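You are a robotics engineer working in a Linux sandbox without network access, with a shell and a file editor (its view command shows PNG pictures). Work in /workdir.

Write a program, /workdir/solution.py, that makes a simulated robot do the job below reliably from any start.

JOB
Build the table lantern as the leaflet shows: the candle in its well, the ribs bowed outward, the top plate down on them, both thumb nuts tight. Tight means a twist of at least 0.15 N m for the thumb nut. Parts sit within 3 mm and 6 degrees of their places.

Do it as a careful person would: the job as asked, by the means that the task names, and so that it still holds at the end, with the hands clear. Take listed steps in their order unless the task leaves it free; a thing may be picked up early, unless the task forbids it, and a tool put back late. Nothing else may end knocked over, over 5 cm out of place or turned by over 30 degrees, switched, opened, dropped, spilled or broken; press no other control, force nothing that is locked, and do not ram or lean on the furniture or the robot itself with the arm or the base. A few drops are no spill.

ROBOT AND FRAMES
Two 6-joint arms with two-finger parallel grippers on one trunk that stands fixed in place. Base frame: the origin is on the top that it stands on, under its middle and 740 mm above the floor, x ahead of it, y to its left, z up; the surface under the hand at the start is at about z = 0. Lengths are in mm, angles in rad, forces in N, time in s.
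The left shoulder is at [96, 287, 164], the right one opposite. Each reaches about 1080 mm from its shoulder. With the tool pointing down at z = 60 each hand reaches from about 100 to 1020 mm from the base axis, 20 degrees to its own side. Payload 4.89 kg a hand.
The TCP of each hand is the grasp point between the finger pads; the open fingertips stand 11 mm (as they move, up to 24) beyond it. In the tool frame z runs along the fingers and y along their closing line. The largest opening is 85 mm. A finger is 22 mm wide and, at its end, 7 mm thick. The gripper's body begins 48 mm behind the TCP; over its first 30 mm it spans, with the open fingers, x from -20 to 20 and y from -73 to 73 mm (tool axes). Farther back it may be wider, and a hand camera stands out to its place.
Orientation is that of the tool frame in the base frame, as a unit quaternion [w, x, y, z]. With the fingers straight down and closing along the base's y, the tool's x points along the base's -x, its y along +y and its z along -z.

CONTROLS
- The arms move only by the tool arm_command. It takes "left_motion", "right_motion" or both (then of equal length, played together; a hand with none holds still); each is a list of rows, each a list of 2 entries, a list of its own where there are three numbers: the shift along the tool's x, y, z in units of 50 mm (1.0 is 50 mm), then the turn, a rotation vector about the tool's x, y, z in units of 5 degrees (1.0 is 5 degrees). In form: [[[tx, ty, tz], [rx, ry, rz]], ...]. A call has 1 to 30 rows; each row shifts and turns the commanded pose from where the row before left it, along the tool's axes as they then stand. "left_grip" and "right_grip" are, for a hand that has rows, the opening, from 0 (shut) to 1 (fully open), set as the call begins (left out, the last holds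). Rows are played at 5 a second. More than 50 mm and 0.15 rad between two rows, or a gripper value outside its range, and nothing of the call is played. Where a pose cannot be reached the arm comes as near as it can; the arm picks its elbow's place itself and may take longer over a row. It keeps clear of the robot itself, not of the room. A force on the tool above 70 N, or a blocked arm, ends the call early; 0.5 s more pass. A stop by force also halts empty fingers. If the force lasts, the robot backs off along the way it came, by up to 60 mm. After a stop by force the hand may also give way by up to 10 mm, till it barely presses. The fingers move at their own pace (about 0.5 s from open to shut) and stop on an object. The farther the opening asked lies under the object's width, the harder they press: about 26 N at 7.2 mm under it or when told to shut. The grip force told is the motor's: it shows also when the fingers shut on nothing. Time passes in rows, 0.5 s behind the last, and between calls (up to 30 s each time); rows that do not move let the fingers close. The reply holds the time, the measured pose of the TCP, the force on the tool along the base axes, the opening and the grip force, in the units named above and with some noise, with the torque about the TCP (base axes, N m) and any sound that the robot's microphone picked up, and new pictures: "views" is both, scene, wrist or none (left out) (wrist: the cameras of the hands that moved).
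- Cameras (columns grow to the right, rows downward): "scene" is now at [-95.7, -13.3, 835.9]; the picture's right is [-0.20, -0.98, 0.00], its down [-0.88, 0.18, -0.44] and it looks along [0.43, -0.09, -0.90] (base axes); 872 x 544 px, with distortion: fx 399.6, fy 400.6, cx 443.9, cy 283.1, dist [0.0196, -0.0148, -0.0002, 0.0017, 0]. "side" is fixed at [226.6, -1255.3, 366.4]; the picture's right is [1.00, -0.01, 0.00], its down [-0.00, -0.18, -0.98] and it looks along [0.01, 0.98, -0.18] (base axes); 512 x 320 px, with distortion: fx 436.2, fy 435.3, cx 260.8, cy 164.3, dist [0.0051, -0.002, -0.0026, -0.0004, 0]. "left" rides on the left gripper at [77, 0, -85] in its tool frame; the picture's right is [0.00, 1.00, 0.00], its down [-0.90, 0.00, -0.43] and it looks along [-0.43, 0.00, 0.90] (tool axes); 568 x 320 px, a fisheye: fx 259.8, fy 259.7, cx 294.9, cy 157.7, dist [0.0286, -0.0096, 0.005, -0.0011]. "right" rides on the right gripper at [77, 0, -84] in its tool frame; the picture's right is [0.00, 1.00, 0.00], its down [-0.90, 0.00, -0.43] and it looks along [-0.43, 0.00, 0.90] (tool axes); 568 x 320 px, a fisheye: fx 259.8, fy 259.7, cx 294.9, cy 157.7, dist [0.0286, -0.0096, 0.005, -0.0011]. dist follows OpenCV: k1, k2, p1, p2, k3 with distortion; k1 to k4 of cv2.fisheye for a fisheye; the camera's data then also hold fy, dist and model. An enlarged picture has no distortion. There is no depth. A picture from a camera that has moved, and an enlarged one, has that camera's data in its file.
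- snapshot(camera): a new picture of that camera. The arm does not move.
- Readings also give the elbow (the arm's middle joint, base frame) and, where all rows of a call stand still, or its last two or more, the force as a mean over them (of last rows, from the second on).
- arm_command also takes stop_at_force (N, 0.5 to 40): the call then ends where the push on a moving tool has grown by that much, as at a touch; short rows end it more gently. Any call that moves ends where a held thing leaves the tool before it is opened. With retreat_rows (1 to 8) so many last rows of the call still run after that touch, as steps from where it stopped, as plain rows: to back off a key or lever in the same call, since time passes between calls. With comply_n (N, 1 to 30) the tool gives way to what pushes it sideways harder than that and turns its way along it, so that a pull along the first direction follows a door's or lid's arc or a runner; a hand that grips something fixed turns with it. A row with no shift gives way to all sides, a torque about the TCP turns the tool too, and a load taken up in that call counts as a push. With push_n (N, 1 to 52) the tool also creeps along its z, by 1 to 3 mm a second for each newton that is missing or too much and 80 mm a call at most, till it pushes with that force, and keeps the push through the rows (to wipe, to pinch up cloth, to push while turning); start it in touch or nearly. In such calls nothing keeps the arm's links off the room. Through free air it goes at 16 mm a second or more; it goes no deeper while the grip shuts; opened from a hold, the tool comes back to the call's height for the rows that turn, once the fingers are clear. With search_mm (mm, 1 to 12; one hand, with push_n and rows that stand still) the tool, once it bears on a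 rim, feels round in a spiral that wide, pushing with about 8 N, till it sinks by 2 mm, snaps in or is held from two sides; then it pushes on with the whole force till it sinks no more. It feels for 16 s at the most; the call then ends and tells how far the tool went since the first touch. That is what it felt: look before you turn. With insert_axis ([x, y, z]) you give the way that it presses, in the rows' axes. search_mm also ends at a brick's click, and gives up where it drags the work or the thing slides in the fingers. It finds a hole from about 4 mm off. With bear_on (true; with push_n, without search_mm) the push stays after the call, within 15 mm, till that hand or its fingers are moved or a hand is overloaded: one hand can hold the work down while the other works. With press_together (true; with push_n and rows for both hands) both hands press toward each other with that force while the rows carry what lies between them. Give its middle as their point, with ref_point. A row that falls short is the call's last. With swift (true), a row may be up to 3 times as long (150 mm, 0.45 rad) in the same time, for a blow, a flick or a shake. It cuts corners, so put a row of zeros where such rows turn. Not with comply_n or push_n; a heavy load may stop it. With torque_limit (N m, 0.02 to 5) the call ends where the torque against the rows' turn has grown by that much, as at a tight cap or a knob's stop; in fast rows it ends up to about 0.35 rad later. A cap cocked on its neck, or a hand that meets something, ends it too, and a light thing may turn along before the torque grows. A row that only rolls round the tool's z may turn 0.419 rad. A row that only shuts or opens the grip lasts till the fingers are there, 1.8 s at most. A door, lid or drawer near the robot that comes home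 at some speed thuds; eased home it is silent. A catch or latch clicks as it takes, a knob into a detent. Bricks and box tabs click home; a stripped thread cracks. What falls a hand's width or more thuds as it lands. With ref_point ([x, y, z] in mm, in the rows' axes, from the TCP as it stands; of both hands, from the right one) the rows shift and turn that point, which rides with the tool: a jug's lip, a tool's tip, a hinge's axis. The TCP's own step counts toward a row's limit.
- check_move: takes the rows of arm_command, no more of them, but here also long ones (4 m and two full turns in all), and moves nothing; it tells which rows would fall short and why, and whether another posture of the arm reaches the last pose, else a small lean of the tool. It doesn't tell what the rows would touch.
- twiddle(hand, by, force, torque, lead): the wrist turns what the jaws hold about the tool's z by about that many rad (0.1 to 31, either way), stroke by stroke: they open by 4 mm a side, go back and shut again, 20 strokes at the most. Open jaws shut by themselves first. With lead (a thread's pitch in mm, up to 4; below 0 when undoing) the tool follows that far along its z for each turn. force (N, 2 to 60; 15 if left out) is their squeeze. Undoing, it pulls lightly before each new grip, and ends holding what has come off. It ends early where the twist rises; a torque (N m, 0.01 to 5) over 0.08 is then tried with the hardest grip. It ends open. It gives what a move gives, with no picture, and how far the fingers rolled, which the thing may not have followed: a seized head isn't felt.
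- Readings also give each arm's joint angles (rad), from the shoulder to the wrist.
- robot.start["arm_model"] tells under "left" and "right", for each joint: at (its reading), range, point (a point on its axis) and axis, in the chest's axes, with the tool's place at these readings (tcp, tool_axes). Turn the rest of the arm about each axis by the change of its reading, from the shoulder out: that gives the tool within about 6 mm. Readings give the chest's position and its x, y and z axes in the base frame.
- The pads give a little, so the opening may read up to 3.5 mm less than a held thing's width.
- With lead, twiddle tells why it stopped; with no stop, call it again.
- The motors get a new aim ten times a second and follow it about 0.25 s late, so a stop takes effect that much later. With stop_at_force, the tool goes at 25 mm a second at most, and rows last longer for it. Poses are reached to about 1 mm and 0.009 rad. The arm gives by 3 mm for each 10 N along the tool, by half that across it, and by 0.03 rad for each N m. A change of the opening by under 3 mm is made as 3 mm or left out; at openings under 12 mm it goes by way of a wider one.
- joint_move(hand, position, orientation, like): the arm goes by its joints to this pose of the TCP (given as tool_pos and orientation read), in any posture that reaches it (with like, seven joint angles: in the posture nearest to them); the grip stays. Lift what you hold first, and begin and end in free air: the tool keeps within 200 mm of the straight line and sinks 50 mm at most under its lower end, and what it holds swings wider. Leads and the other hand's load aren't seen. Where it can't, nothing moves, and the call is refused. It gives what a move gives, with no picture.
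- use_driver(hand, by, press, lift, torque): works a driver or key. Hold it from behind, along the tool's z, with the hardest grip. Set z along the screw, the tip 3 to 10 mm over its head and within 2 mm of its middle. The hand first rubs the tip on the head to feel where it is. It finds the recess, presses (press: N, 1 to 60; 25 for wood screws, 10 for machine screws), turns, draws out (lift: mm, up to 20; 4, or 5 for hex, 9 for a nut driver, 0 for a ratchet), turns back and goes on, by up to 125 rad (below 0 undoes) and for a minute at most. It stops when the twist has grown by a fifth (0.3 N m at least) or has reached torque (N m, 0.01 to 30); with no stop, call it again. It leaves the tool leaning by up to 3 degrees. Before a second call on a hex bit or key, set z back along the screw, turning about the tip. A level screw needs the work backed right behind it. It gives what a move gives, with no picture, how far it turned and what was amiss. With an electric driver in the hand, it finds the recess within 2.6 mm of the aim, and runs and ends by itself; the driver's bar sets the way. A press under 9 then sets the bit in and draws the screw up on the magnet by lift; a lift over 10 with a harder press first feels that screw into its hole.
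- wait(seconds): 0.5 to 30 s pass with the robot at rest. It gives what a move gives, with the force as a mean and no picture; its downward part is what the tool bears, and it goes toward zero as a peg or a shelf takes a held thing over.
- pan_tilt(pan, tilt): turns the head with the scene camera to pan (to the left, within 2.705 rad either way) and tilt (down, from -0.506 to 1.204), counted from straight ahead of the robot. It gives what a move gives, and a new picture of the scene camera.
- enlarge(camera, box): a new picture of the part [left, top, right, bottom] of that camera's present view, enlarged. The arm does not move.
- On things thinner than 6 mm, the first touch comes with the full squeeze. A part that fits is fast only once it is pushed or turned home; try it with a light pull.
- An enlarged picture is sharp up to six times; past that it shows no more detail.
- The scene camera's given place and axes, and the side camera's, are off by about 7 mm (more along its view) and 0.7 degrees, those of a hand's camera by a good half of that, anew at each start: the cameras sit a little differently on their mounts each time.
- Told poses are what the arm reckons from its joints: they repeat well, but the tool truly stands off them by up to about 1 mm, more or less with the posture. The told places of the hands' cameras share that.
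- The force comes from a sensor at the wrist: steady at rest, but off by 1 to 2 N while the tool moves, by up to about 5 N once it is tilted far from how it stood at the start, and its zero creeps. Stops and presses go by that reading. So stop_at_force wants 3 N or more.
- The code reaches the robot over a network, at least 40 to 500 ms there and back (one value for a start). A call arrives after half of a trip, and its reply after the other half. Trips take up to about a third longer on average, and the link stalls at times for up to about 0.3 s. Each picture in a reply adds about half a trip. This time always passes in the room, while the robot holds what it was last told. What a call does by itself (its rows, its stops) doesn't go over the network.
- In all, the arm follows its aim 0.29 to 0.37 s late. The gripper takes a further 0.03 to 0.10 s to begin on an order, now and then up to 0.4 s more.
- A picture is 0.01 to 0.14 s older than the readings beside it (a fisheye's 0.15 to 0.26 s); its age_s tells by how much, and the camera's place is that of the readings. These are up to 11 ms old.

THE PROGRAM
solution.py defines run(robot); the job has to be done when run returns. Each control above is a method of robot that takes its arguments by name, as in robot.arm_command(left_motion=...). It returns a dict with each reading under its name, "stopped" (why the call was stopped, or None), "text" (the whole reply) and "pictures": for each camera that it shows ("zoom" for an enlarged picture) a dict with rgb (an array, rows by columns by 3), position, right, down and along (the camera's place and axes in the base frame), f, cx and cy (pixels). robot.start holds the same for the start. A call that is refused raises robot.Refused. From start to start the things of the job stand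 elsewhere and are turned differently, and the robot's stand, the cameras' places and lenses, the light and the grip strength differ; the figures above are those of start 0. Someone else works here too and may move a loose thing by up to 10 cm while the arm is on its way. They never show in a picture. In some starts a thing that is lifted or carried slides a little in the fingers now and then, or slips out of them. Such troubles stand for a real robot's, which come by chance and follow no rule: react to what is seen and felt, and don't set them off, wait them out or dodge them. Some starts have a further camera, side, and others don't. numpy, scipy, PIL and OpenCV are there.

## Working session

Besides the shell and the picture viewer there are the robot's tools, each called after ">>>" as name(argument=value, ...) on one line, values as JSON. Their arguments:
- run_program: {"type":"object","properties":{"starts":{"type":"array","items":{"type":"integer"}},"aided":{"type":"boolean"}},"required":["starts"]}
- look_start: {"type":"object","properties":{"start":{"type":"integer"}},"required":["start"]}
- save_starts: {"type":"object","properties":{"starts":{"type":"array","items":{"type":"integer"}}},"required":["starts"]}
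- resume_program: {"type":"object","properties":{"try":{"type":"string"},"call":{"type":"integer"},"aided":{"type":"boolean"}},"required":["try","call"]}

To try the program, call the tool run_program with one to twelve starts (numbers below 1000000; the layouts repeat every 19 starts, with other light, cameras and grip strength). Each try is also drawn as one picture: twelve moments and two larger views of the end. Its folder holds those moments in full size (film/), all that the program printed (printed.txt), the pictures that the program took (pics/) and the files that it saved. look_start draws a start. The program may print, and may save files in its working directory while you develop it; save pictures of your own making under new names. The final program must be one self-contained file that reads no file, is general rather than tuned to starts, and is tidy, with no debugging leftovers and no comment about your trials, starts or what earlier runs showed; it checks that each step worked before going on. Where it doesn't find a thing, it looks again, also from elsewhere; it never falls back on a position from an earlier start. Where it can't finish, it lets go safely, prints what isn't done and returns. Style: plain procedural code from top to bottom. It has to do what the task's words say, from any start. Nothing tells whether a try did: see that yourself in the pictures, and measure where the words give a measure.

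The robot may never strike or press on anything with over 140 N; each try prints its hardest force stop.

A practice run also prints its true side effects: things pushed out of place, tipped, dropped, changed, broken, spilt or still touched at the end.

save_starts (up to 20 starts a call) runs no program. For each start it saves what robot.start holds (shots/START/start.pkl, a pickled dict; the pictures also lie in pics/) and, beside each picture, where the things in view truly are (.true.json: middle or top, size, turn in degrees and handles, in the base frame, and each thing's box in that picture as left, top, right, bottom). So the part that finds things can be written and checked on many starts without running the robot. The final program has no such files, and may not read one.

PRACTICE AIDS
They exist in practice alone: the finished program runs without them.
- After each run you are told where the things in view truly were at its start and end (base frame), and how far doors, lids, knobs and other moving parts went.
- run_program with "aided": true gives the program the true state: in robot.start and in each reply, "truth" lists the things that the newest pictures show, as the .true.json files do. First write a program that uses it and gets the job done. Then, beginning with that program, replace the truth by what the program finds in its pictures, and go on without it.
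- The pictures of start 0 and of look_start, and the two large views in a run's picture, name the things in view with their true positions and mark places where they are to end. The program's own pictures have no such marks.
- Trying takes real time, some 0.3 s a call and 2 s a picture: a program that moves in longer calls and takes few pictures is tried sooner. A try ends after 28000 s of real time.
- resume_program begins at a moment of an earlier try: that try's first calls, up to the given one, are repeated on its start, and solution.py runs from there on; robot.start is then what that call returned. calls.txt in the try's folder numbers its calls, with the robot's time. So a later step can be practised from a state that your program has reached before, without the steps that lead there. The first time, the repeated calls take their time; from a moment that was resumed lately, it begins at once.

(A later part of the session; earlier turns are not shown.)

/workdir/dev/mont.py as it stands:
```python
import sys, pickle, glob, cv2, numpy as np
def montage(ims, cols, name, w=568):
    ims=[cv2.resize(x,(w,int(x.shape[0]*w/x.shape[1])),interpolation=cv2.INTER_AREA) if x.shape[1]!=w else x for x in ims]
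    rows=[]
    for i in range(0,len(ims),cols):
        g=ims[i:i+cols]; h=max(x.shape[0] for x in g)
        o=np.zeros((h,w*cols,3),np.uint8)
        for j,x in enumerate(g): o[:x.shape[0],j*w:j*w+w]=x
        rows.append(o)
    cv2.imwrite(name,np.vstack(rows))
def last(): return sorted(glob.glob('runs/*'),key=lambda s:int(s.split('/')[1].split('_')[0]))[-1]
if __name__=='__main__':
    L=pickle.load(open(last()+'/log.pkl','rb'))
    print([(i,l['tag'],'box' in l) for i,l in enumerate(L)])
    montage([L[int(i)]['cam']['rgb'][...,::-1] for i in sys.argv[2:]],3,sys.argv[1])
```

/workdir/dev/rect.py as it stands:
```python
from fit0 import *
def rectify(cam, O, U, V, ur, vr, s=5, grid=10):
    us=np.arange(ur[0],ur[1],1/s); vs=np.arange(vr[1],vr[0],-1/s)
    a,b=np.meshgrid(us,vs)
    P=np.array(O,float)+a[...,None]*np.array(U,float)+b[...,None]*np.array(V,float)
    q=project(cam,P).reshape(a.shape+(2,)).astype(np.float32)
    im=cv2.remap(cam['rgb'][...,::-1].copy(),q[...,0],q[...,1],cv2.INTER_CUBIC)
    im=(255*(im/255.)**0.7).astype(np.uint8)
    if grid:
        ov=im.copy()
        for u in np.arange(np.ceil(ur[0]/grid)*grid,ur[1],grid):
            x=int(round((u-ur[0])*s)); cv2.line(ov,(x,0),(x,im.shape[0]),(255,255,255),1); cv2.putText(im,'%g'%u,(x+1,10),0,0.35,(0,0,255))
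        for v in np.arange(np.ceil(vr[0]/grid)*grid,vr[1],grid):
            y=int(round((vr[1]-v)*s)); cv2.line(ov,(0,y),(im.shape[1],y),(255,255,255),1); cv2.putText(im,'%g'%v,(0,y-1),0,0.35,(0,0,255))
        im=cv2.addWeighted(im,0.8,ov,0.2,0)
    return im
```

>>> run_program(starts=[0,1,3,5,7,8,9,11,12,19,20,22], aided=true)

```text
start 0: the program ran to its end; ended at 75 s after 41 calls; force stops 0; side effects: none; picture: runs/008_start0/film.png
truly, at the start (base frame, mm): lantern base middle [242.0, 20.0, 78.0], turned -153.0 degrees; electric candle middle [393.0, 296.0, 35.0], turned 33.0 degrees; lantern rib middle [270.0, 226.0, 75.0], turned 90.0 degrees; lantern rib middle [315.0, 226.0, 75.0], turned 90.0 degrees; lantern rib middle [360.0, 226.0, 75.0], turned 90.0 degrees; lantern rib middle [270.0, -127.0, 75.0], turned -90.0 degrees; lantern rib middle [315.0, -127.0, 75.0], turned -90.0 degrees; lantern rib middle [360.0, -127.0, 75.0], turned -90.0 degrees; top plate middle [242.0, -310.0, 24.0], turned 177.0 degrees; thumb nut middle [170.0, 161.0, 8.0], turned -126.0 degrees; thumb nut middle [184.0, 228.0, 8.0], turned -90.0 degrees; leaflet middle [543.0, -7.0, 133.0], turned -87.0 degrees
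truly, at the end (base frame, mm): lantern base middle [242.0, 20.0, 78.0], turned -153.0 degrees; electric candle middle [393.0, 296.0, 35.0], turned 33.0 degrees; lantern rib middle [270.0, 226.0, 75.0], turned 90.0 degrees; lantern rib middle [315.0, 226.0, 75.0], turned 90.0 degrees; lantern rib middle [360.0, 226.0, 75.0], turned 90.0 degrees; lantern rib middle [270.0, -127.0, 75.0], turned -90.0 degrees; lantern rib middle [315.0, -127.0, 75.0], turned -90.0 degrees; lantern rib middle [360.0, -127.0, 75.0], turned -90.0 degrees; top plate middle [242.0, -310.0, 24.0], turned 177.0 degrees; thumb nut middle [170.0, 161.0, 8.0], turned -126.0 degrees; thumb nut middle [184.0, 228.0, 8.0], turned -90.0 degrees; leaflet middle [543.0, -7.0, 133.0], turned -87.0 degrees; axle cap middle [340.0, -470.0, 9.0], turned -90.0 degrees; axle cap middle [280.0, -475.0, 9.0], turned -90.0 degrees
grip 24.3 ['[0, 0, 0] t0', '[0, 0, 0] t0', '[-1, 0, 1] t0', '[0, 0, 0] t0', '[0, 1, 0] t0', '[0, 0, 1] t0', '[0, 0, 0] t0']
   put 0.29999999999999716 [-0.9, 0.3, 2.1] None
grip 24.9 ['[0, 0, 1] t0', '[0, 0, 0] t0', '[0, 0, 1] t0', '[0, 0, 1] t0', '[1, 0, 1] t0', '[-1, 0, 1] t0', '[0, -1, 0] t0']
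   put -0.09999999999999432 [-0.6, 0.0, 1.7] None
grip 24.7 ['[0, -1, 0] t0', '[0, 0, 0] t0', '[0, 0, 0] t0', '[0, -1, 0] t0', '[1, 0, 1] t0', '[0, 0, 0] t0', '[0, -1, 0] t0']
   put -0.3999999999999915 [-0.2, 0.7, 2.1] None

start 1: the program ran to its end; ended at 57 s after 41 calls; force stops 0; side effects: none; picture: runs/008_start1/film.png
truly, at the start (base frame, mm): lantern base middle [253.0, 64.0, 78.0], turned -133.0 degrees; electric candle middle [449.0, 237.0, 35.0], turned 85.0 degrees; lantern rib middle [320.0, 226.0, 75.0], turned 90.0 degrees; lantern rib middle [365.0, 226.0, 75.0], turned 90.0 degrees; lantern rib middle [410.0, 226.0, 75.0], turned 90.0 degrees; lantern rib middle [320.0, -127.0, 75.0], turned -90.0 degrees; lantern rib middle [365.0, -127.0, 75.0], turned -90.0 degrees; lantern rib middle [410.0, -127.0, 75.0], turned -90.0 degrees; top plate middle [262.0, -285.0, 24.0], turned 76.0 degrees; thumb nut middle [431.0, 361.0, 8.0], turned -83.0 degrees; thumb nut middle [202.0, 225.0, 8.0], turned 94.0 degrees; leaflet middle [587.0, -25.0, 133.0], turned -79.0 degrees
truly, at the end (base frame, mm): lantern base middle [253.0, 64.0, 78.0], turned -133.0 degrees; electric candle middle [449.0, 237.0, 35.0], turned 85.0 degrees; lantern rib middle [320.0, 226.0, 75.0], turned 90.0 degrees; lantern rib middle [365.0, 226.0, 75.0], turned 90.0 degrees; lantern rib middle [410.0, 226.0, 75.0], turned 90.0 degrees; lantern rib middle [320.0, -127.0, 75.0], turned -90.0 degrees; lantern rib middle [365.0, -126.0, 75.0], turned -90.0 degrees; lantern rib middle [409.0, -126.0, 75.0], turned -90.0 degrees; top plate middle [262.0, -285.0, 24.0], turned 76.0 degrees; thumb nut middle [431.0, 361.0, 8.0], turned -83.0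 degrees; thumb nut middle [202.0, 225.0, 8.0], turned 94.0 degrees; leaflet middle [587.0, -25.0, 133.0], turned -79.0 degrees; axle cap middle [390.0, -470.0, 9.0], turned -90.0 degrees; axle cap middle [330.0, -475.0, 9.0], turned -90.0 degrees
grip 29.5 ['[0, 0, 0] t0', '[0, 0, 0] t0', '[0, 0, 0] t0', '[1, 0, 0] t0', '[0, 0, 0] t0', '[0, 0, 0] t0', '[0, -1, 0] t0']
   put 0.29999999999999716 [0.3, -0.5, 2.8] None
grip 29.4 ['[0, 0, 0] t0', '[0, 0, 0] t0', '[0, 0, 0] t0', '[0, 1, 1] t1', '[0, 1, 0] t0', '[0, 0, 0] t0', '[1, 1, -4] t1']
   put 0.29999999999998295 [-0.7, -0.3, 2.4] None
grip 29.8 ['[0, 0, 0] t0', '[0, 0, 0] t0', '[0, 0, 0] t0', '[0, 0, 0] t0', '[0, 0, 0] t0', '[0, 0, 0] t0', '[0, 0, 0] t0']
   put 2.500000000000014 [0.6, -0.8, 0.0] stopped in row 9 (right hand): the force on the tool changed by as much as was asked; the commanded pose now lies on the row's line, as far along as the tool got

start 3: the program ran to its end; ended at 58 s after 41 calls; force stops 0; side effects: none; picture: runs/008_start3/film.png
truly, at the start (base frame, mm): lantern base middle [356.0, 98.0, 78.0], turned 14.0 degrees; electric candle middle [494.0, 271.0, 35.0], turned -176.0 degrees; lantern rib middle [320.0, 226.0, 75.0], turned 90.0 degrees; lantern rib middle [365.0, 226.0, 75.0], turned 90.0 degrees; lantern rib middle [410.0, 226.0, 75.0], turned 90.0 degrees; lantern rib middle [320.0, -127.0, 75.0], turned -90.0 degrees; lantern rib middle [365.0, -127.0, 75.0], turned -90.0 degrees; lantern rib middle [410.0, -127.0, 75.0], turned -90.0 degrees; top plate middle [408.0, -316.0, 24.0], turned 160.0 degrees; thumb nut middle [188.0, 57.0, 8.0], turned -177.0 degrees; thumb nut middle [187.0, 238.0, 8.0], turned -62.0 degrees; leaflet middle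 [575.0, 8.0, 133.0], turned -93.0 degrees
truly, at the end (base frame, mm): lantern base middle [356.0, 98.0, 78.0], turned 14.0 degrees; electric candle middle [494.0, 271.0, 35.0], turned -176.0 degrees; lantern rib middle [320.0, 226.0, 75.0], turned 90.0 degrees; lantern rib middle [365.0, 226.0, 75.0], turned 90.0 degrees; lantern rib middle [410.0, 226.0, 75.0], turned 90.0 degrees; lantern rib middle [320.0, -126.0, 75.0], turned -90.0 degrees; lantern rib middle [339.0, -210.0, 13.0], turned -21.0 degrees; lantern rib middle [410.0, -127.0, 75.0], turned -90.0 degrees; top plate middle [408.0, -317.0, 24.0], turned 161.0 degrees; thumb nut middle [188.0, 57.0, 8.0], turned -177.0 degrees; thumb nut middle [187.0, 238.0, 8.0], turned -62.0 degrees; leaflet middle [575.0, 8.0, 133.0], turned -93.0 degrees; axle cap middle [390.0, -470.0, 9.0], turned -90.0 degrees; axle cap middle [330.0, -475.0, 9.0], turned -90.0 degrees
grip 22.6 ['[0, 1, 0] t0', '[0, 0, 0] t0', '[0, 0, 0] t0', '[0, 1, 0] t0', '[0, 1, 0] t0', '[0, 1, 0] t0', '[0, 1, 0] t0']
   put -0.29999999999999716 [-0.1, -0.2, 2.0] None
grip 22.7 ['[0, 0, 0] t0', '[0, 0, 0] t0', '[0, 0, 0] t1', '[-1, 0, 0] t0', '[0, 0, 0] t0', '[0, 0, 0] t0', '[0, 0, 0] t0']
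   put 11.900000000000006 [0.3, 0.1, 0.5] stopped in row 4 (right hand): the force on the tool changed by as much as was asked; the commanded pose now lies on the row's line, as far along as the tool got
grip 22.7 ['[0, 0, 0] t0', '[0, 0, -1] t0', '[0, 0, 0] t0', '[0, 0, 0] t0', '[0, 1, 0] t0', '[0, 1, 0] t0', '[0, 0, -1] t0']
   put -0.3999999999999915 [0.0, 0.5, 2.3] None

start 5: the program ran to its end; ended at 58 s after 41 calls; force stops 0; side effects: none; picture: runs/008_start5/film.png
truly, at the start (base frame, mm): lantern base middle [343.0, 22.0, 78.0], turned 152.0 degrees; electric candle middle [390.0, 298.0, 35.0], turned 110.0 degrees; lantern rib middle [270.0, 227.0, 75.0], turned 90.0 degrees; lantern rib middle [315.0, 227.0, 75.0], turned 90.0 degrees; lantern rib middle [360.0, 227.0, 75.0], turned 90.0 degrees; lantern rib middle [270.0, -127.0, 75.0], turned -90.0 degrees; lantern rib middle [315.0, -127.0, 75.0], turned -90.0 degrees; lantern rib middle [360.0, -127.0, 75.0], turned -90.0 degrees; top plate middle [374.0, -328.0, 24.0], turned -134.0 degrees; thumb nut middle [319.0, 170.0, 8.0], turned -82.0 degrees; thumb nut middle [347.0, 439.0, 8.0], turned -5.0 degrees; leaflet middle [579.0, 50.0, 133.0], turned -90.0 degrees
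truly, at the end (base frame, mm): lantern base middle [343.0, 22.0, 78.0], turned 152.0 degrees; electric candle middle [390.0, 298.0, 35.0], turned 110.0 degrees; lantern rib middle [270.0, 227.0, 75.0], turned 90.0 degrees; lantern rib middle [315.0, 227.0, 75.0], turned 90.0 degrees; lantern rib middle [360.0, 227.0, 75.0], turned 90.0 degrees; lantern rib middle [254.0, -215.0, 3.0], turned 15.0 degrees; lantern rib middle [314.0, -126.0, 75.0], turned -90.0 degrees; lantern rib middle [361.0, -127.0, 75.0], turned -90.0 degrees; top plate middle [374.0, -328.0, 24.0], turned -134.0 degrees; thumb nut middle [319.0, 170.0, 8.0], turned -82.0 degrees; thumb nut middle [347.0, 439.0, 8.0], turned -5.0 degrees; leaflet middle [579.0, 50.0, 133.0], turned -90.0 degrees; axle cap middle [340.0, -470.0, 9.0], turned -90.0 degrees; axle cap middle [280.0, -475.0, 9.0], turned -90.0 degrees
grip 25.5 ['[0, 0, -1] t0', '[1, 1, -1] t1', '[0, 0, -1] t0', '[0, 0, -1] t0', '[0, 0, -1] t0', '[0, 0, 0] t0', '[0, 0, -1] t0']
   put 11.599999999999994 [-0.7, 0.3, 1.4] stopped in row 5 (right hand): the force on the tool changed by as much as was asked; the commanded pose now lies on the row's line, as far along as the tool got
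grip 25.7 ['[0, 1, 0] t0', '[0, 0, 0] t0', '[1, 1, 0] t0', '[0, 1, 0] t0', '[0, 0, 0] t0', '[1, 1, 0] t0', '[0, 1, 0] t0']
   put 0.29999999999998295 [-0.4, -0.3, -0.1] stopped in row 9 (right hand): the force on the tool changed by as much as was asked; the commanded pose now lies on the row's line, as far along as the tool got
grip 25.6 ['[1, 1, 0] t0', '[0, 1, 0] t0', '[0, 0, 1] t0', '[0, 1, 1] t0', '[0, 0, 0] t0', '[0, 0, 1] t0', '[0, 1, 1] t0']
   put 0.4000000000000057 [-0.6, 0.2, 0.7] stopped in row 9 (right hand): the force on the tool changed by as much as was asked; the commanded pose now lies on the row's line, as far along as the tool got

start 7: the program ran to its end; ended at 36 s after 24 calls; force stops 0; side effects: none; picture: runs/008_start7/film.png
truly, at the start (base frame, mm): lantern base middle [272.0, 78.0, 78.0], turned -34.0 degrees; electric candle middle [563.0, 390.0, 35.0], turned -177.0 degrees; lantern rib middle [320.0, 227.0, 75.0], turned 90.0 degrees; lantern rib middle [365.0, 227.0, 75.0], turned 90.0 degrees; lantern rib middle [410.0, 227.0, 75.0], turned 90.0 degrees; lantern rib middle [320.0, -127.0, 75.0], turned -90.0 degrees; lantern rib middle [365.0, -127.0, 75.0], turned -90.0 degrees; lantern rib middle [410.0, -127.0, 75.0], turned -90.0 degrees; top plate middle [464.0, -337.0, 24.0], turned -52.0 degrees; thumb nut middle [358.0, 322.0, 8.0], turned 111.0 degrees; thumb nut middle [420.0, 329.0, 8.0], turned 50.0 degrees; leaflet middle [605.0, 57.0, 133.0], turned -87.0 degrees; axle cap middle [390.0, -470.0, 9.0], turned -90.0 degrees
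truly, at the end (base frame, mm): lantern base middle [272.0, 78.0, 78.0], turned -34.0 degrees; electric candle middle [563.0, 390.0, 35.0], turned -177.0 degrees; lantern rib middle [320.0, 227.0, 75.0], turned 90.0 degrees; lantern rib middle [365.0, 227.0, 75.0], turned 90.0 degrees; lantern rib middle [410.0, 227.0, 75.0], turned 90.0 degrees; lantern rib middle [320.0, -126.0, 75.0], turned -90.0 degrees; lantern rib middle [394.0, -241.0, 6.0], turned -171.0 degrees; lantern rib middle [410.0, -127.0, 75.0], turned -90.0 degrees; top plate middle [464.0, -337.0, 24.0], turned -52.0 degrees; thumb nut middle [358.0, 322.0, 8.0], turned 111.0 degrees; thumb nut middle [420.0, 329.0, 8.0], turned 50.0 degrees; leaflet middle [605.0, 57.0, 133.0], turned -87.0 degrees; axle cap middle [390.0, -470.0, 9.0], turned -90.0 degrees; axle cap middle [330.0, -475.0, 9.0], turned -90.0 degrees
grip 36.7 ['[1, 0, 0] t0', '[0, 1, 0] t1', '[1, 1, 1] t0', '[0, 1, 1] t0', '[0, 1, -3] t1', '[0, 1, -4] t1', '[0, 1, -4] t1']
   put 0.39999999999997726 [-0.6, -0.1, 1.3] stopped in row 8 (right hand): the force on the tool changed by as much as was asked; the commanded pose now lies on the row's line, as far along as the tool got
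grip 36.2 ['[0, 0, 0] t0', '[0, 0, -9] t0', '[0, 0, -8] t0', '[0, 0, -9] t0', '[46, 100, -176] t0 stopped in row 3 (right hand): the held thing left the tool; the commanded pose is now the measured one', '[-45, 1, -175] t0', '[-45, 0, -97] t0']

start 8: the program ran to its end; ended at 57 s after 41 calls; force stops 0; side effects: none; picture: runs/008_start8/film.png
truly, at the start (base frame, mm): lantern base middle [302.0, -25.0, 78.0], turned 148.0 degrees; electric candle middle [359.0, 257.0, 35.0], turned 26.0 degrees; lantern rib middle [320.0, 176.0, 75.0], turned 90.0 degrees; lantern rib middle [365.0, 176.0, 75.0], turned 90.0 degrees; lantern rib middle [410.0, 176.0, 75.0], turned 90.0 degrees; lantern rib middle [320.0, -177.0, 75.0], turned -90.0 degrees; lantern rib middle [365.0, -177.0, 75.0], turned -90.0 degrees; lantern rib middle [410.0, -177.0, 75.0], turned -90.0 degrees; top plate middle [197.0, -254.0, 24.0], turned -28.0 degrees; thumb nut middle [327.0, 427.0, 8.0], turned -133.0 degrees; thumb nut middle [447.0, 79.0, 8.0], turned 111.0 degrees; leaflet middle [618.0, 3.0, 133.0], turned -90.0 degrees
truly, at the end (base frame, mm): lantern base middle [302.0, -25.0, 78.0], turned 148.0 degrees; electric candle middle [359.0, 257.0, 35.0], turned 26.0 degrees; lantern rib middle [320.0, 176.0, 75.0], turned 90.0 degrees; lantern rib middle [365.0, 176.0, 75.0], turned 90.0 degrees; lantern rib middle [410.0, 176.0, 75.0], turned 90.0 degrees; lantern rib middle [321.0, -177.0, 75.0], turned -90.0 degrees; lantern rib middle [366.0, -177.0, 75.0], turned -90.0 degrees; lantern rib middle [410.0, -176.0, 75.0], turned -90.0 degrees; top plate middle [197.0, -254.0, 24.0], turned -28.0 degrees; thumb nut middle [327.0, 427.0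, 8.0], turned -133.0 degrees; thumb nut middle [447.0, 79.0, 8.0], turned 111.0 degrees; leaflet middle [618.0, 3.0, 133.0], turned -90.0 degrees; axle cap middle [330.0, -525.0, 9.0], turned -90.0 degrees
grip 26.0 ['[0, 0, 0] t0', '[0, 1, 0] t0', '[0, 0, 0] t0', '[-1, 1, 0] t0', '[0, 1, 0] t0', '[0, 0, 0] t0', '[0, 1, 0] t0']
   put -0.09999999999999432 [-1.0, -0.2, 3.0] None
grip 25.7 ['[1, 1, 0] t0', '[0, 0, 0] t0', '[0, 0, 0] t0', '[0, 0, -4] t1', '[0, 0, -4] t0', '[0, 0, -4] t0', '[0, 0, -4] t0']
   put -0.09999999999999432 [-0.5, 0.0, 0.4] stopped in row 9 (right hand): the force on the tool changed by as much as was asked; the commanded pose now lies on the row's line, as far along as the tool got
grip 25.8 ['[0, 0, 0] t0', '[0, 0, 0] t0', '[0, 1, 0] t1', '[0, 1, 0] t1', '[0, 1, -4] t0', '[0, 0, -4] t0', '[0, 0, -4] t0']
   put 0.5 [-0.1, -0.3, 1.0] None

start 9: the program ran to its end; ended at 59 s after 41 calls; force stops 0; side effects: none; picture: runs/008_start9/film.png
truly, at the start (base frame, mm): lantern base middle [218.0, 33.0, 78.0], turned -132.0 degrees; electric candle middle [383.0, 308.0, 35.0], turned -84.0 degrees; lantern rib middle [220.0, 176.0, 75.0], turned 90.0 degrees; lantern rib middle [265.0, 176.0, 75.0], turned 90.0 degrees; lantern rib middle [310.0, 176.0, 75.0], turned 90.0 degrees; lantern rib middle [220.0, -177.0, 75.0], turned -90.0 degrees; lantern rib middle [265.0, -177.0, 75.0], turned -90.0 degrees; lantern rib middle [310.0, -177.0, 75.0], turned -90.0 degrees; top plate middle [415.0, -368.0, 24.0], turned -145.0 degrees; thumb nut middle [304.0, 306.0, 8.0], turned -115.0 degrees; thumb nut middle [102.0, 194.0, 8.0], turned -179.0 degrees; leaflet middle [482.0, -3.0, 133.0], turned -95.0 degrees
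truly, at the end (base frame, mm): lantern base middle [218.0, 33.0, 78.0], turned -132.0 degrees; electric candle middle [383.0, 308.0, 35.0], turned -84.0 degrees; lantern rib middle [220.0, 176.0, 75.0], turned 90.0 degrees; lantern rib middle [265.0, 176.0, 75.0], turned 90.0 degrees; lantern rib middle [310.0, 176.0, 75.0], turned 90.0 degrees; lantern rib middle [220.0, -177.0, 75.0], turned -90.0 degrees; lantern rib middle [265.0, -177.0, 75.0], turned -90.0 degrees; lantern rib middle [310.0, -177.0, 75.0], turned -90.0 degrees; top plate middle [415.0, -368.0, 24.0], turned -145.0 degrees; thumb nut middle [304.0, 306.0, 8.0], turned -115.0 degrees; thumb nut middle [102.0, 194.0, 8.0], turned -179.0 degrees; leaflet middle [482.0, -3.0, 133.0], turned -95.0 degrees; axle cap middle [290.0, -520.0, 9.0], turned -90.0 degrees; axle cap middle [230.0, -525.0, 9.0], turned -90.0 degrees
grip 20.1 ['[0, 0, 0] t0', '[0, 0, 0] t0', '[0, 0, 0] t0', '[1, 0, 0] t0', '[1, 0, 0] t0', '[0, 0, 0] t0', '[0, 0, 1] t0']
   put 0.4999999999999858 [0.4, -0.6, 0.3] stopped in row 8 (right hand): the force on the tool changed by as much as was asked; the commanded pose now lies on the row's line, as far along as the tool got
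grip 19.6 ['[1, 1, -1] t0', '[0, 1, 0] t1', '[0, 1, -1] t1', '[0, 2, 0] t0', '[0, 1, 0] t0', '[0, 1, -1] t1', '[0, 1, 0] t0']
   put 0.20000000000000284 [-0.4, -2.2, 4.3] None
grip 19.7 ['[0, 0, 0] t0', '[0, 0, 0] t0', '[0, 0, -1] t0', '[1, 0, 0] t0', '[0, 0, 0] t0', '[0, 0, 0] t0', '[0, 0, 0] t0']
   put 0.20000000000000284 [0.5, 0.7, 2.5] None

start 11: the program ran to its end; ended at 59 s after 41 calls; force stops 0; side effects: none; picture: runs/008_start11/film.png
truly, at the start (base frame, mm): lantern base middle [267.0, -38.0, 78.0], turned -178.0 degrees; electric candle middle [369.0, 345.0, 35.0], turned -168.0 degrees; lantern rib middle [320.0, 176.0, 75.0], turned 90.0 degrees; lantern rib middle [365.0, 176.0, 75.0], turned 90.0 degrees; lantern rib middle [410.0, 176.0, 75.0], turned 90.0 degrees; lantern rib middle [320.0, -177.0, 75.0], turned -90.0 degrees; lantern rib middle [365.0, -177.0, 75.0], turned -90.0 degrees; lantern rib middle [410.0, -177.0, 75.0], turned -90.0 degrees; top plate middle [419.0, -396.0, 24.0], turned 21.0 degrees; thumb nut middle [224.0, 262.0, 8.0], turned -121.0 degrees; thumb nut middle [473.0, 289.0, 8.0], turned -146.0 degrees; leaflet middle [572.0, 11.0, 133.0], turned -98.0 degrees; axle cap middle [390.0, -520.0, 9.0], turned -90.0 degrees
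truly, at the end (base frame, mm): lantern base middle [267.0, -38.0, 78.0], turned -178.0 degrees; electric candle middle [369.0, 345.0, 35.0], turned -168.0 degrees; lantern rib middle [320.0, 176.0, 75.0], turned 90.0 degrees; lantern rib middle [365.0, 176.0, 75.0], turned 90.0 degrees; lantern rib middle [410.0, 176.0, 75.0], turned 90.0 degrees; lantern rib middle [323.0, -176.0, 75.0], turned -90.0 degrees; lantern rib middle [366.0, -177.0, 75.0], turned -90.0 degrees; lantern rib middle [410.0, -177.0, 75.0], turned -90.0 degrees; top plate middle [419.0, -396.0, 24.0], turned 21.0 degrees; thumb nut middle [224.0, 262.0, 8.0], turned -121.0 degrees; thumb nut middle [473.0, 289.0, 8.0], turned -146.0 degrees; leaflet middle [572.0, 11.0, 133.0], turned -98.0 degrees; axle cap middle [390.0, -520.0, 9.0], turned -90.0 degrees; axle cap middle [330.0, -525.0, 9.0], turned -90.0 degrees
grip 32.6 ['[0, 0, 0] t0', '[0, 1, 0] t0', '[0, 1, -1] t0', '[0, 1, -1] t0', '[0, 1, 0] t0', '[0, 0, 0] t0', '[-1, 1, -1] t0']
   put -0.29999999999999716 [0.0, 0.3, 1.5] None
grip 32.5 ['[0, 0, 0] t0', '[0, 0, 0] t0', '[0, 0, 0] t1', '[0, 0, 0] t0', '[0, 0, 0] t0', '[0, 0, 0] t0', '[0, 0, 0] t0']
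   put 0.09999999999999432 [-0.7, 1.3, 3.7] None
grip 32.4 ['[0, 0, 0] t0', '[0, 0, 0] t0', '[0, 1, 0] t0', '[0, 0, 0] t0', '[0, 0, 0] t0', '[0, 0, 0] t0', '[0, 0, 0] t0']
   put 0.09999999999999432 [-0.8, 0.0, 2.8] None

start 12: the program ran to its end; ended at 67 s after 41 calls; force stops 0; side effects: none; picture: runs/008_start12/film.png
truly, at the start (base frame, mm): lantern base middle [362.0, 39.0, 78.0], turned 77.0 degrees; electric candle middle [402.0, 328.0, 35.0], turned -179.0 degrees; lantern rib middle [320.0, 176.0, 75.0], turned 90.0 degrees; lantern rib middle [365.0, 176.0, 75.0], turned 90.0 degrees; lantern rib middle [410.0, 176.0, 75.0], turned 90.0 degrees; lantern rib middle [320.0, -177.0, 75.0], turned -90.0 degrees; lantern rib middle [365.0, -177.0, 75.0], turned -90.0 degrees; lantern rib middle [410.0, -177.0, 75.0], turned -90.0 degrees; top plate middle [423.0, -343.0, 24.0], turned -175.0 degrees; thumb nut middle [371.0, 268.0, 8.0], turned -74.0 degrees; thumb nut middle [124.0, 280.0, 8.0], turned 96.0 degrees; leaflet middle [609.0, 71.0, 133.0], turned -95.0 degrees
truly, at the end (base frame, mm): lantern base middle [362.0, 39.0, 78.0], turned 77.0 degrees; electric candle middle [402.0, 328.0, 35.0], turned -179.0 degrees; lantern rib middle [320.0, 176.0, 75.0], turned 90.0 degrees; lantern rib middle [365.0, 176.0, 75.0], turned 90.0 degrees; lantern rib middle [410.0, 176.0, 75.0], turned 90.0 degrees; lantern rib middle [320.0, -176.0, 75.0], turned -90.0 degrees; lantern rib middle [312.0, -246.0, 12.0], turned -50.0 degrees; lantern rib middle [410.0, -177.0, 75.0], turned -90.0 degrees; top plate middle [424.0, -343.0, 24.0], turned -174.0 degrees; thumb nut middle [371.0, 268.0, 8.0], turned -74.0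 degrees; thumb nut middle [124.0, 280.0, 8.0], turned 96.0 degrees; leaflet middle [609.0, 71.0, 133.0], turned -95.0 degrees; axle cap middle [390.0, -520.0, 9.0], turned -90.0 degrees; axle cap middle [330.0, -525.0, 9.0], turned -90.0 degrees
grip 20.4 ['[0, 0, -1] t0', '[0, 0, -1] t0', '[0, 0, 0] t0', '[0, 1, -1] t0', '[0, 1, 0] t0', '[0, 0, -1] t0', '[-1, 1, -3] t0']
   put 1.4210854715202004e-14 [-0.3, -0.1, 2.5] None
grip 20.1 ['[0, -1, -1] t0', '[0, -1, -1] t0', '[0, 0, -1] t0', '[0, 0, 0] t0', '[0, 0, -1] t0', '[0, 0, 0] t0', '[-1, 0, -1] t0']
   put 11.199999999999989 [-0.2, 0.3, 0.9] stopped in row 5 (right hand): the force on the tool changed by as much as was asked; the commanded pose now lies on the row's line, as far along as the tool got
grip 19.7 ['[-1, 0, -1] t0', '[-1, 0, -1] t1', '[0, 0, -1] t0', '[0, 0, 0] t0', '[0, 0, 0] t0', '[0, 0, 0] t0', '[0, 0, 0] t0']
   put 0.09999999999999432 [-0.2, -0.4, 3.2] None

start 19: the program ran to its end; ended at 68 s after 41 calls; force stops 0; side effects: none; picture: runs/008_start19/film.png
truly, at the start (base frame, mm): lantern base middle [242.0, 20.0, 78.0], turned -153.0 degrees; electric candle middle [393.0, 296.0, 35.0], turned 33.0 degrees; lantern rib middle [270.0, 226.0, 75.0], turned 90.0 degrees; lantern rib middle [315.0, 226.0, 75.0], turned 90.0 degrees; lantern rib middle [360.0, 226.0, 75.0], turned 90.0 degrees; lantern rib middle [270.0, -127.0, 75.0], turned -90.0 degrees; lantern rib middle [315.0, -127.0, 75.0], turned -90.0 degrees; lantern rib middle [360.0, -127.0, 75.0], turned -90.0 degrees; top plate middle [242.0, -310.0, 24.0], turned 177.0 degrees; thumb nut middle [170.0, 161.0, 8.0], turned -126.0 degrees; thumb nut middle [184.0, 228.0, 8.0], turned -90.0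 degrees; leaflet middle [543.0, -7.0, 133.0], turned -87.0 degrees; axle cap middle [340.0, -470.0, 9.0], turned -90.0 degrees
truly, at the end (base frame, mm): lantern base middle [242.0, 20.0, 78.0], turned -153.0 degrees; electric candle middle [393.0, 296.0, 35.0], turned 33.0 degrees; lantern rib middle [270.0, 226.0, 75.0], turned 90.0 degrees; lantern rib middle [315.0, 226.0, 75.0], turned 90.0 degrees; lantern rib middle [360.0, 226.0, 75.0], turned 90.0 degrees; lantern rib middle [270.0, -126.0, 75.0], turned -90.0 degrees; lantern rib middle [314.0, -127.0, 75.0], turned -90.0 degrees; lantern rib middle [360.0, -126.0, 75.0], turned -90.0 degrees; top plate middle [242.0, -310.0, 24.0], turned 177.0 degrees; thumb nut middle [170.0, 161.0, 8.0], turned -126.0 degrees; thumb nut middle [184.0, 228.0, 8.0], turned -90.0 degrees; leaflet middle [543.0, -7.0, 133.0], turned -87.0 degrees; axle cap middle [340.0, -470.0, 9.0], turned -90.0 degrees; axle cap middle [280.0, -475.0, 9.0], turned -90.0 degrees
grip 28.9 ['[0, 0, 0] t0', '[0, 0, 1] t0', '[0, 1, 0] t1', '[0, 0, 1] t0', '[0, 0, 0] t0', '[0, 1, 0] t0', '[0, 1, 1] t0']
   put 0.4999999999999858 [0.2, -0.2, 0.6] stopped in row 8 (right hand): the force on the tool changed by as much as was asked; the commanded pose now lies on the row's line, as far along as the tool got
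grip 28.6 ['[1, 0, 0] t0', '[1, 0, 0] t0', '[0, 0, 0] t0', '[0, 0, 0] t0', '[1, 0, 0] t0', '[0, 1, 0] t0', '[0, 1, 0] t0']
   put -0.20000000000000284 [0.7, 0.3, 1.5] None
grip 28.9 ['[1, 0, 0] t0', '[0, 0, -1] t0', '[1, 2, 0] t1', '[0, 1, -1] t1', '[0, 0, 0] t0', '[0, 1, 0] t0', '[1, 1, 0] t1']
   put -1.4210854715202004e-14 [0.8, 0.2, 1.7] None

start 20: the program ran to its end; ended at 61 s after 41 calls; force stops 0; side effects: none; picture: runs/008_start20/film.png
truly, at the start (base frame, mm): lantern base middle [253.0, 64.0, 78.0], turned -133.0 degrees; electric candle middle [449.0, 237.0, 35.0], turned 85.0 degrees; lantern rib middle [320.0, 227.0, 75.0], turned 90.0 degrees; lantern rib middle [365.0, 227.0, 75.0], turned 90.0 degrees; lantern rib middle [410.0, 227.0, 75.0], turned 90.0 degrees; lantern rib middle [320.0, -127.0, 75.0], turned -90.0 degrees; lantern rib middle [365.0, -127.0, 75.0], turned -90.0 degrees; lantern rib middle [410.0, -127.0, 75.0], turned -90.0 degrees; top plate middle [262.0, -285.0, 24.0], turned 76.0 degrees; thumb nut middle [431.0, 361.0, 8.0], turned -83.0 degrees; thumb nut middle [202.0, 225.0, 8.0], turned 94.0 degrees; leaflet middle [587.0, -25.0, 133.0], turned -79.0 degrees
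truly, at the end (base frame, mm): lantern base middle [253.0, 64.0, 78.0], turned -133.0 degrees; electric candle middle [449.0, 237.0, 35.0], turned 85.0 degrees; lantern rib middle [320.0, 227.0, 75.0], turned 90.0 degrees; lantern rib middle [365.0, 227.0, 75.0], turned 90.0 degrees; lantern rib middle [410.0, 227.0, 75.0], turned 90.0 degrees; lantern rib middle [320.0, -126.0, 75.0], turned -90.0 degrees; lantern rib middle [366.0, -127.0, 75.0], turned -90.0 degrees; lantern rib middle [410.0, -127.0, 75.0], turned -90.0 degrees; top plate middle [262.0, -285.0, 24.0], turned 76.0 degrees; thumb nut middle [431.0, 361.0, 8.0], turned -83.0 degrees; thumb nut middle [202.0, 225.0, 8.0], turned 94.0 degrees; leaflet middle [587.0, -25.0, 133.0], turned -79.0 degrees; axle cap middle [390.0, -470.0, 9.0], turned -90.0 degrees; axle cap middle [330.0, -475.0, 9.0], turned -90.0 degrees
grip 27.4 ['[0, 0, 0] t0', '[0, 0, 0] t0', '[0, 0, 0] t0', '[0, 0, 0] t0', '[1, 0, 0] t0', '[-1, 0, 0] t0', '[0, 1, 0] t0']
   put -0.3999999999999915 [-0.3, -0.2, 3.5] None
grip 27.9 ['[0, 0, 0] t0', '[0, 1, 1] t0', '[0, 0, 0] t0', '[0, 1, 0] t0', '[0, 0, 0] t0', '[0, 0, 1] t0', '[0, 1, 1] t0']
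   put 0.6000000000000085 [-0.4, -0.5, 5.2] None
grip 27.7 ['[0, 0, -1] t0', '[0, 0, 0] t0', '[0, 0, -1] t0', '[0, 0, -1] t0', '[0, 0, -1] t0', '[0, 0, -1] t0', '[0, 1, 0] t0']
   put 0.20000000000000284 [-0.5, 0.0, 3.2] None

start 22: the program ran to its end; ended at 66 s after 41 calls; force stops 0; side effects: none; picture: runs/008_start22/film.png
truly, at the start (base frame, mm): lantern base middle [356.0, 98.0, 78.0], turned 14.0 degrees; electric candle middle [494.0, 271.0, 35.0], turned -176.0 degrees; lantern rib middle [320.0, 226.0, 75.0], turned 90.0 degrees; lantern rib middle [365.0, 226.0, 75.0], turned 90.0 degrees; lantern rib middle [410.0, 226.0, 75.0], turned 90.0 degrees; lantern rib middle [320.0, -127.0, 75.0], turned -90.0 degrees; lantern rib middle [365.0, -127.0, 75.0], turned -90.0 degrees; lantern rib middle [410.0, -127.0, 75.0], turned -90.0 degrees; top plate middle [408.0, -316.0, 24.0], turned 160.0 degrees; thumb nut middle [188.0, 57.0, 8.0], turned -177.0 degrees; thumb nut middle [187.0, 238.0, 8.0], turned -62.0 degrees; leaflet middle [575.0, 8.0, 133.0], turned -93.0 degrees; axle cap middle [390.0, -470.0, 9.0], turned -90.0 degrees
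truly, at the end (base frame, mm): lantern base middle [356.0, 98.0, 78.0], turned 14.0 degrees; electric candle middle [494.0, 271.0, 35.0], turned -176.0 degrees; lantern rib middle [320.0, 226.0, 75.0], turned 90.0 degrees; lantern rib middle [365.0, 226.0, 75.0], turned 90.0 degrees; lantern rib middle [410.0, 226.0, 75.0], turned 90.0 degrees; lantern rib middle [347.0, -207.0, 17.0], turned -171.0 degrees; lantern rib middle [364.0, -127.0, 75.0], turned -90.0 degrees; lantern rib middle [410.0, -126.0, 75.0], turned -90.0 degrees; top plate middle [408.0, -316.0, 24.0], turned 161.0 degrees; thumb nut middle [188.0, 57.0, 8.0], turned -177.0 degrees; thumb nut middle [187.0, 238.0, 8.0], turned -62.0 degrees; leaflet middle [575.0, 8.0, 133.0], turned -93.0 degrees; axle cap middle [390.0, -470.0, 9.0], turned -90.0 degrees; axle cap middle [330.0, -475.0, 9.0], turned -90.0 degrees
grip 26.6 ['[0, 0, 0] t0', '[0, 0, 0] t0', '[0, -1, 0] t0', '[0, 0, 0] t0', '[0, 0, 0] t0', '[0, 0, -1] t0', '[0, 0, 0] t0']
   put 11.199999999999989 [0.6, 0.5, 0.7] stopped in row 5 (right hand): the force on the tool changed by as much as was asked; the commanded pose now lies on the row's line, as far along as the tool got
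grip 26.7 ['[0, 0, 0] t0', '[-1, 1, 0] t0', '[-1, 0, -1] t0', '[0, 0, 0] t0', '[0, 1, 0] t0', '[0, 0, -1] t0', '[0, 0, 0] t0']
   put 11.5 [0.3, 0.3, 0.5] stopped in row 5 (right hand): the force on the tool changed by as much as was asked; the commanded pose now lies on the row's line, as far along as the tool got
grip 26.8 ['[0, 0, 0] t0', '[0, 0, 0] t0', '[0, 1, 0] t0', '[0, 0, 0] t0', '[0, 1, 0] t0', '[0, 0, 0] t0', '[0, 0, 0] t0']
   put 0.19999999999998863 [0.9, -1.0, 3.6] None
```

```bash
cd /workdir; for d in $(ls -d runs/* | tail -12); do echo $d; cat $d/printed.txt; done
```

```text
runs/008_start0
grip 24.3 ['[0, 0, 0] t0', '[0, 0, 0] t0', '[-1, 0, 1] t0', '[0, 0, 0] t0', '[0, 1, 0] t0', '[0, 0, 1] t0', '[0, 0, 0] t0']
   put 0.29999999999999716 [-0.9, 0.3, 2.1] None
grip 24.9 ['[0, 0, 1] t0', '[0, 0, 0] t0', '[0, 0, 1] t0', '[0, 0, 1] t0', '[1, 0, 1] t0', '[-1, 0, 1] t0', '[0, -1, 0] t0']
   put -0.09999999999999432 [-0.6, 0.0, 1.7] None
grip 24.7 ['[0, -1, 0] t0', '[0, 0, 0] t0', '[0, 0, 0] t0', '[0, -1, 0] t0', '[1, 0, 1] t0', '[0, 0, 0] t0', '[0, -1, 0] t0']
   put -0.3999999999999915 [-0.2, 0.7, 2.1] None
runs/008_start1
grip 29.5 ['[0, 0, 0] t0', '[0, 0, 0] t0', '[0, 0, 0] t0', '[1, 0, 0] t0', '[0, 0, 0] t0', '[0, 0, 0] t0', '[0, -1, 0] t0']
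   put 0.29999999999999716 [0.3, -0.5, 2.8] None
grip 29.4 ['[0, 0, 0] t0', '[0, 0, 0] t0', '[0, 0, 0] t0', '[0, 1, 1] t1', '[0, 1, 0] t0', '[0, 0, 0] t0', '[1, 1, -4] t1']
   put 0.29999999999998295 [-0.7, -0.3, 2.4] None
grip 29.8 ['[0, 0, 0] t0', '[0, 0, 0] t0', '[0, 0, 0] t0', '[0, 0, 0] t0', '[0, 0, 0] t0', '[0, 0, 0] t0', '[0, 0, 0] t0']
   put 2.500000000000014 [0.6, -0.8, 0.0] stopped in row 9 (right hand): the force on the tool changed by as much as was asked; the commanded pose now lies on the row's line, as far along as the tool got
runs/008_start11
grip 32.6 ['[0, 0, 0] t0', '[0, 1, 0] t0', '[0, 1, -1] t0', '[0, 1, -1] t0', '[0, 1, 0] t0', '[0, 0, 0] t0', '[-1, 1, -1] t0']
   put -0.29999999999999716 [0.0, 0.3, 1.5] None
grip 32.5 ['[0, 0, 0] t0', '[0, 0, 0] t0', '[0, 0, 0] t1', '[0, 0, 0] t0', '[0, 0, 0] t0', '[0, 0, 0] t0', '[0, 0, 0] t0']
   put 0.09999999999999432 [-0.7, 1.3, 3.7] None
grip 32.4 ['[0, 0, 0] t0', '[0, 0, 0] t0', '[0, 1, 0] t0', '[0, 0, 0] t0', '[0, 0, 0] t0', '[0, 0, 0] t0', '[0, 0, 0] t0']
   put 0.09999999999999432 [-0.8, 0.0, 2.8] None
runs/008_start12
grip 20.4 ['[0, 0, -1] t0', '[0, 0, -1] t0', '[0, 0, 0] t0', '[0, 1, -1] t0', '[0, 1, 0] t0', '[0, 0, -1] t0', '[-1, 1, -3] t0']
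   put 1.4210854715202004e-14 [-0.3, -0.1, 2.5] None
grip 20.1 ['[0, -1, -1] t0', '[0, -1, -1] t0', '[0, 0, -1] t0', '[0, 0, 0] t0', '[0, 0, -1] t0', '[0, 0, 0] t0', '[-1, 0, -1] t0']
   put 11.199999999999989 [-0.2, 0.3, 0.9] stopped in row 5 (right hand): the force on the tool changed by as much as was asked; the commanded pose now lies on the row's line, as far along as the tool got
grip 19.7 ['[-1, 0, -1] t0', '[-1, 0, -1] t1', '[0, 0, -1] t0', '[0, 0, 0] t0', '[0, 0, 0] t0', '[0, 0, 0] t0', '[0, 0, 0] t0']
   put 0.09999999999999432 [-0.2, -0.4, 3.2] None
runs/008_start19
grip 28.9 ['[0, 0, 0] t0', '[0, 0, 1] t0', '[0, 1, 0] t1', '[0, 0, 1] t0', '[0, 0, 0] t0', '[0, 1, 0] t0', '[0, 1, 1] t0']
   put 0.4999999999999858 [0.2, -0.2, 0.6] stopped in row 8 (right hand): the force on the tool changed by as much as was asked; the commanded pose now lies on the row's line, as far along as the tool got
grip 28.6 ['[1, 0, 0] t0', '[1, 0, 0] t0', '[0, 0, 0] t0', '[0, 0, 0] t0', '[1, 0, 0] t0', '[0, 1, 0] t0', '[0, 1, 0] t0']
   put -0.20000000000000284 [0.7, 0.3, 1.5] None
grip 28.9 ['[1, 0, 0] t0', '[0, 0, -1] t0', '[1, 2, 0] t1', '[0, 1, -1] t1', '[0, 0, 0] t0', '[0, 1, 0] t0', '[1, 1, 0] t1']
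   put -1.4210854715202004e-14 [0.8, 0.2, 1.7] None
runs/008_start20
grip 27.4 ['[0, 0, 0] t0', '[0, 0, 0] t0', '[0, 0, 0] t0', '[0, 0, 0] t0', '[1, 0, 0] t0', '[-1, 0, 0] t0', '[0, 1, 0] t0']
   put -0.3999999999999915 [-0.3, -0.2, 3.5] None
grip 27.9 ['[0, 0, 0] t0', '[0, 1, 1] t0', '[0, 0, 0] t0', '[0, 1, 0] t0', '[0, 0, 0] t0', '[0, 0, 1] t0', '[0, 1, 1] t0']
   put 0.6000000000000085 [-0.4, -0.5, 5.2] None
grip 27.7 ['[0, 0, -1] t0', '[0, 0, 0] t0', '[0, 0, -1] t0', '[0, 0, -1] t0', '[0, 0, -1] t0', '[0, 0, -1] t0', '[0, 1, 0] t0']
   put 0.20000000000000284 [-0.5, 0.0, 3.2] None
runs/008_start22
grip 26.6 ['[0, 0, 0] t0', '[0, 0, 0] t0', '[0, -1, 0] t0', '[0, 0, 0] t0', '[0, 0, 0] t0', '[0, 0, -1] t0', '[0, 0, 0] t0']
   put 11.199999999999989 [0.6, 0.5, 0.7] stopped in row 5 (right hand): the force on the tool changed by as much as was asked; the commanded pose now lies on the row's line, as far along as the tool got
grip 26.7 ['[0, 0, 0] t0', '[-1, 1, 0] t0', '[-1, 0, -1] t0', '[0, 0, 0] t0', '[0, 1, 0] t0', '[0, 0, -1] t0', '[0, 0, 0] t0']
   put 11.5 [0.3, 0.3, 0.5] stopped in row 5 (right hand): the force on the tool changed by as much as was asked; the commanded pose now lies on the row's line, as far along as the tool got
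grip 26.8 ['[0, 0, 0] t0', '[0, 0, 0] t0', '[0, 1, 0] t0', '[0, 0, 0] t0', '[0, 1, 0] t0', '[0, 0, 0] t0', '[0, 0, 0] t0']
   put 0.19999999999998863 [0.9, -1.0, 3.6] None
runs/008_start3
grip 22.6 ['[0, 1, 0] t0', '[0, 0, 0] t0', '[0, 0, 0] t0', '[0, 1, 0] t0', '[0, 1, 0] t0', '[0, 1, 0] t0', '[0, 1, 0] t0']
   put -0.29999999999999716 [-0.1, -0.2, 2.0] None
grip 22.7 ['[0, 0, 0] t0', '[0, 0, 0] t0', '[0, 0, 0] t1', '[-1, 0, 0] t0', '[0, 0, 0] t0', '[0, 0, 0] t0', '[0, 0, 0] t0']
   put 11.900000000000006 [0.3, 0.1, 0.5] stopped in row 4 (right hand): the force on the tool changed by as much as was asked; the commanded pose now lies on the row's line, as far along as the tool got
grip 22.7 ['[0, 0, 0] t0', '[0, 0, -1] t0', '[0, 0, 0] t0', '[0, 0, 0] t0', '[0, 1, 0] t0', '[0, 1, 0] t0', '[0, 0, -1] t0']
   put -0.3999999999999915 [0.0, 0.5, 2.3] None
runs/008_start5
grip 25.5 ['[0, 0, -1] t0', '[1, 1, -1] t1', '[0, 0, -1] t0', '[0, 0, -1] t0', '[0, 0, -1] t0', '[0, 0, 0] t0', '[0, 0, -1] t0']
   put 11.599999999999994 [-0.7, 0.3, 1.4] stopped in row 5 (right hand): the force on the tool changed by as much as was asked; the commanded pose now lies on the row's line, as far along as the tool got
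grip 25.7 ['[0, 1, 0] t0', '[0, 0, 0] t0', '[1, 1, 0] t0', '[0, 1, 0] t0', '[0, 0, 0] t0', '[1, 1, 0] t0', '[0, 1, 0] t0']
   put 0.29999999999998295 [-0.4, -0.3, -0.1] stopped in row 9 (right hand): the force on the tool changed by as much as was asked; the commanded pose now lies on the row's line, as far along as the tool got
grip 25.6 ['[1, 1, 0] t0', '[0, 1, 0] t0', '[0, 0, 1] t0', '[0, 1, 1] t0', '[0, 0, 0] t0', '[0, 0, 1] t0', '[0, 1, 1] t0']
   put 0.4000000000000057 [-0.6, 0.2, 0.7] stopped in row 9 (right hand): the force on the tool changed by as much as was asked; the commanded pose now lies on the row's line, as far along as the tool got
runs/008_start7
grip 36.7 ['[1, 0, 0] t0', '[0, 1, 0] t1', '[1, 1, 1] t0', '[0, 1, 1] t0', '[0, 1, -3] t1', '[0, 1, -4] t1', '[0, 1, -4] t1']
   put 0.39999999999997726 [-0.6, -0.1, 1.3] stopped in row 8 (right hand): the force on the tool changed by as much as was asked; the commanded pose now lies on the row's line, as far along as the tool got
grip 36.2 ['[0, 0, 0] t0', '[0, 0, -9] t0', '[0, 0, -8] t0', '[0, 0, -9] t0', '[46, 100, -176] t0 stopped in row 3 (right hand): the held thing left the tool; the commanded pose is now the measured one', '[-45, 1, -175] t0', '[-45, 0, -97] t0']
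runs/008_start8
grip 26.0 ['[0, 0, 0] t0', '[0, 1, 0] t0', '[0, 0, 0] t0', '[-1, 1, 0] t0', '[0, 1, 0] t0', '[0, 0, 0] t0', '[0, 1, 0] t0']
   put -0.09999999999999432 [-1.0, -0.2, 3.0] None
grip 25.7 ['[1, 1, 0] t0', '[0, 0, 0] t0', '[0, 0, 0] t0', '[0, 0, -4] t1', '[0, 0, -4] t0', '[0, 0, -4] t0', '[0, 0, -4] t0']
   put -0.09999999999999432 [-0.5, 0.0, 0.4] stopped in row 9 (right hand): the force on the tool changed by as much as was asked; the commanded pose now lies on the row's line, as far along as the tool got
grip 25.8 ['[0, 0, 0] t0', '[0, 0, 0] t0', '[0, 1, 0] t1', '[0, 1, 0] t1', '[0, 1, -4] t0', '[0, 0, -4] t0', '[0, 0, -4] t0']
   put 0.5 [-0.1, -0.3, 1.0] None
runs/008_start9
grip 20.1 ['[0, 0, 0] t0', '[0, 0, 0] t0', '[0, 0, 0] t0', '[1, 0, 0] t0', '[1, 0, 0] t0', '[0, 0, 0] t0', '[0, 0, 1] t0']
   put 0.4999999999999858 [0.4, -0.6, 0.3] stopped in row 8 (right hand): the force on the tool changed by as much as was asked; the commanded pose now lies on the row's line, as far along as the tool got
grip 19.6 ['[1, 1, -1] t0', '[0, 1, 0] t1', '[0, 1, -1] t1', '[0, 2, 0] t0', '[0, 1, 0] t0', '[0, 1, -1] t1', '[0, 1, 0] t0']
   put 0.20000000000000284 [-0.4, -2.2, 4.3] None
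grip 19.7 ['[0, 0, 0] t0', '[0, 0, 0] t0', '[0, 0, -1] t0', '[1, 0, 0] t0', '[0, 0, 0] t0', '[0, 0, 0] t0', '[0, 0, 0] t0']
   put 0.20000000000000284 [0.5, 0.7, 2.5] None
```

```bash
cd /workdir; cat > /tmp/x.py <<'EOF'
import sys; sys.path.insert(0,'dev')
from rect import *
from mont import montage
import json
ims=[]
for i in (0,2,13,14,17,7):
    s=pickle.load(open(f'shots/{i}/start.pkl','rb'))
    im=rectify(s['pictures']['scene'],[0,0,0],[0,-1,0],[1,0,0],(-1000,800),(-300,900),0.48,grid=100)
    ims.append(im)
montage(ims,2,'tmp/a.png',ims[0].shape[1])
EOF
python3 /tmp/x.py
```

```text
(no output)
```

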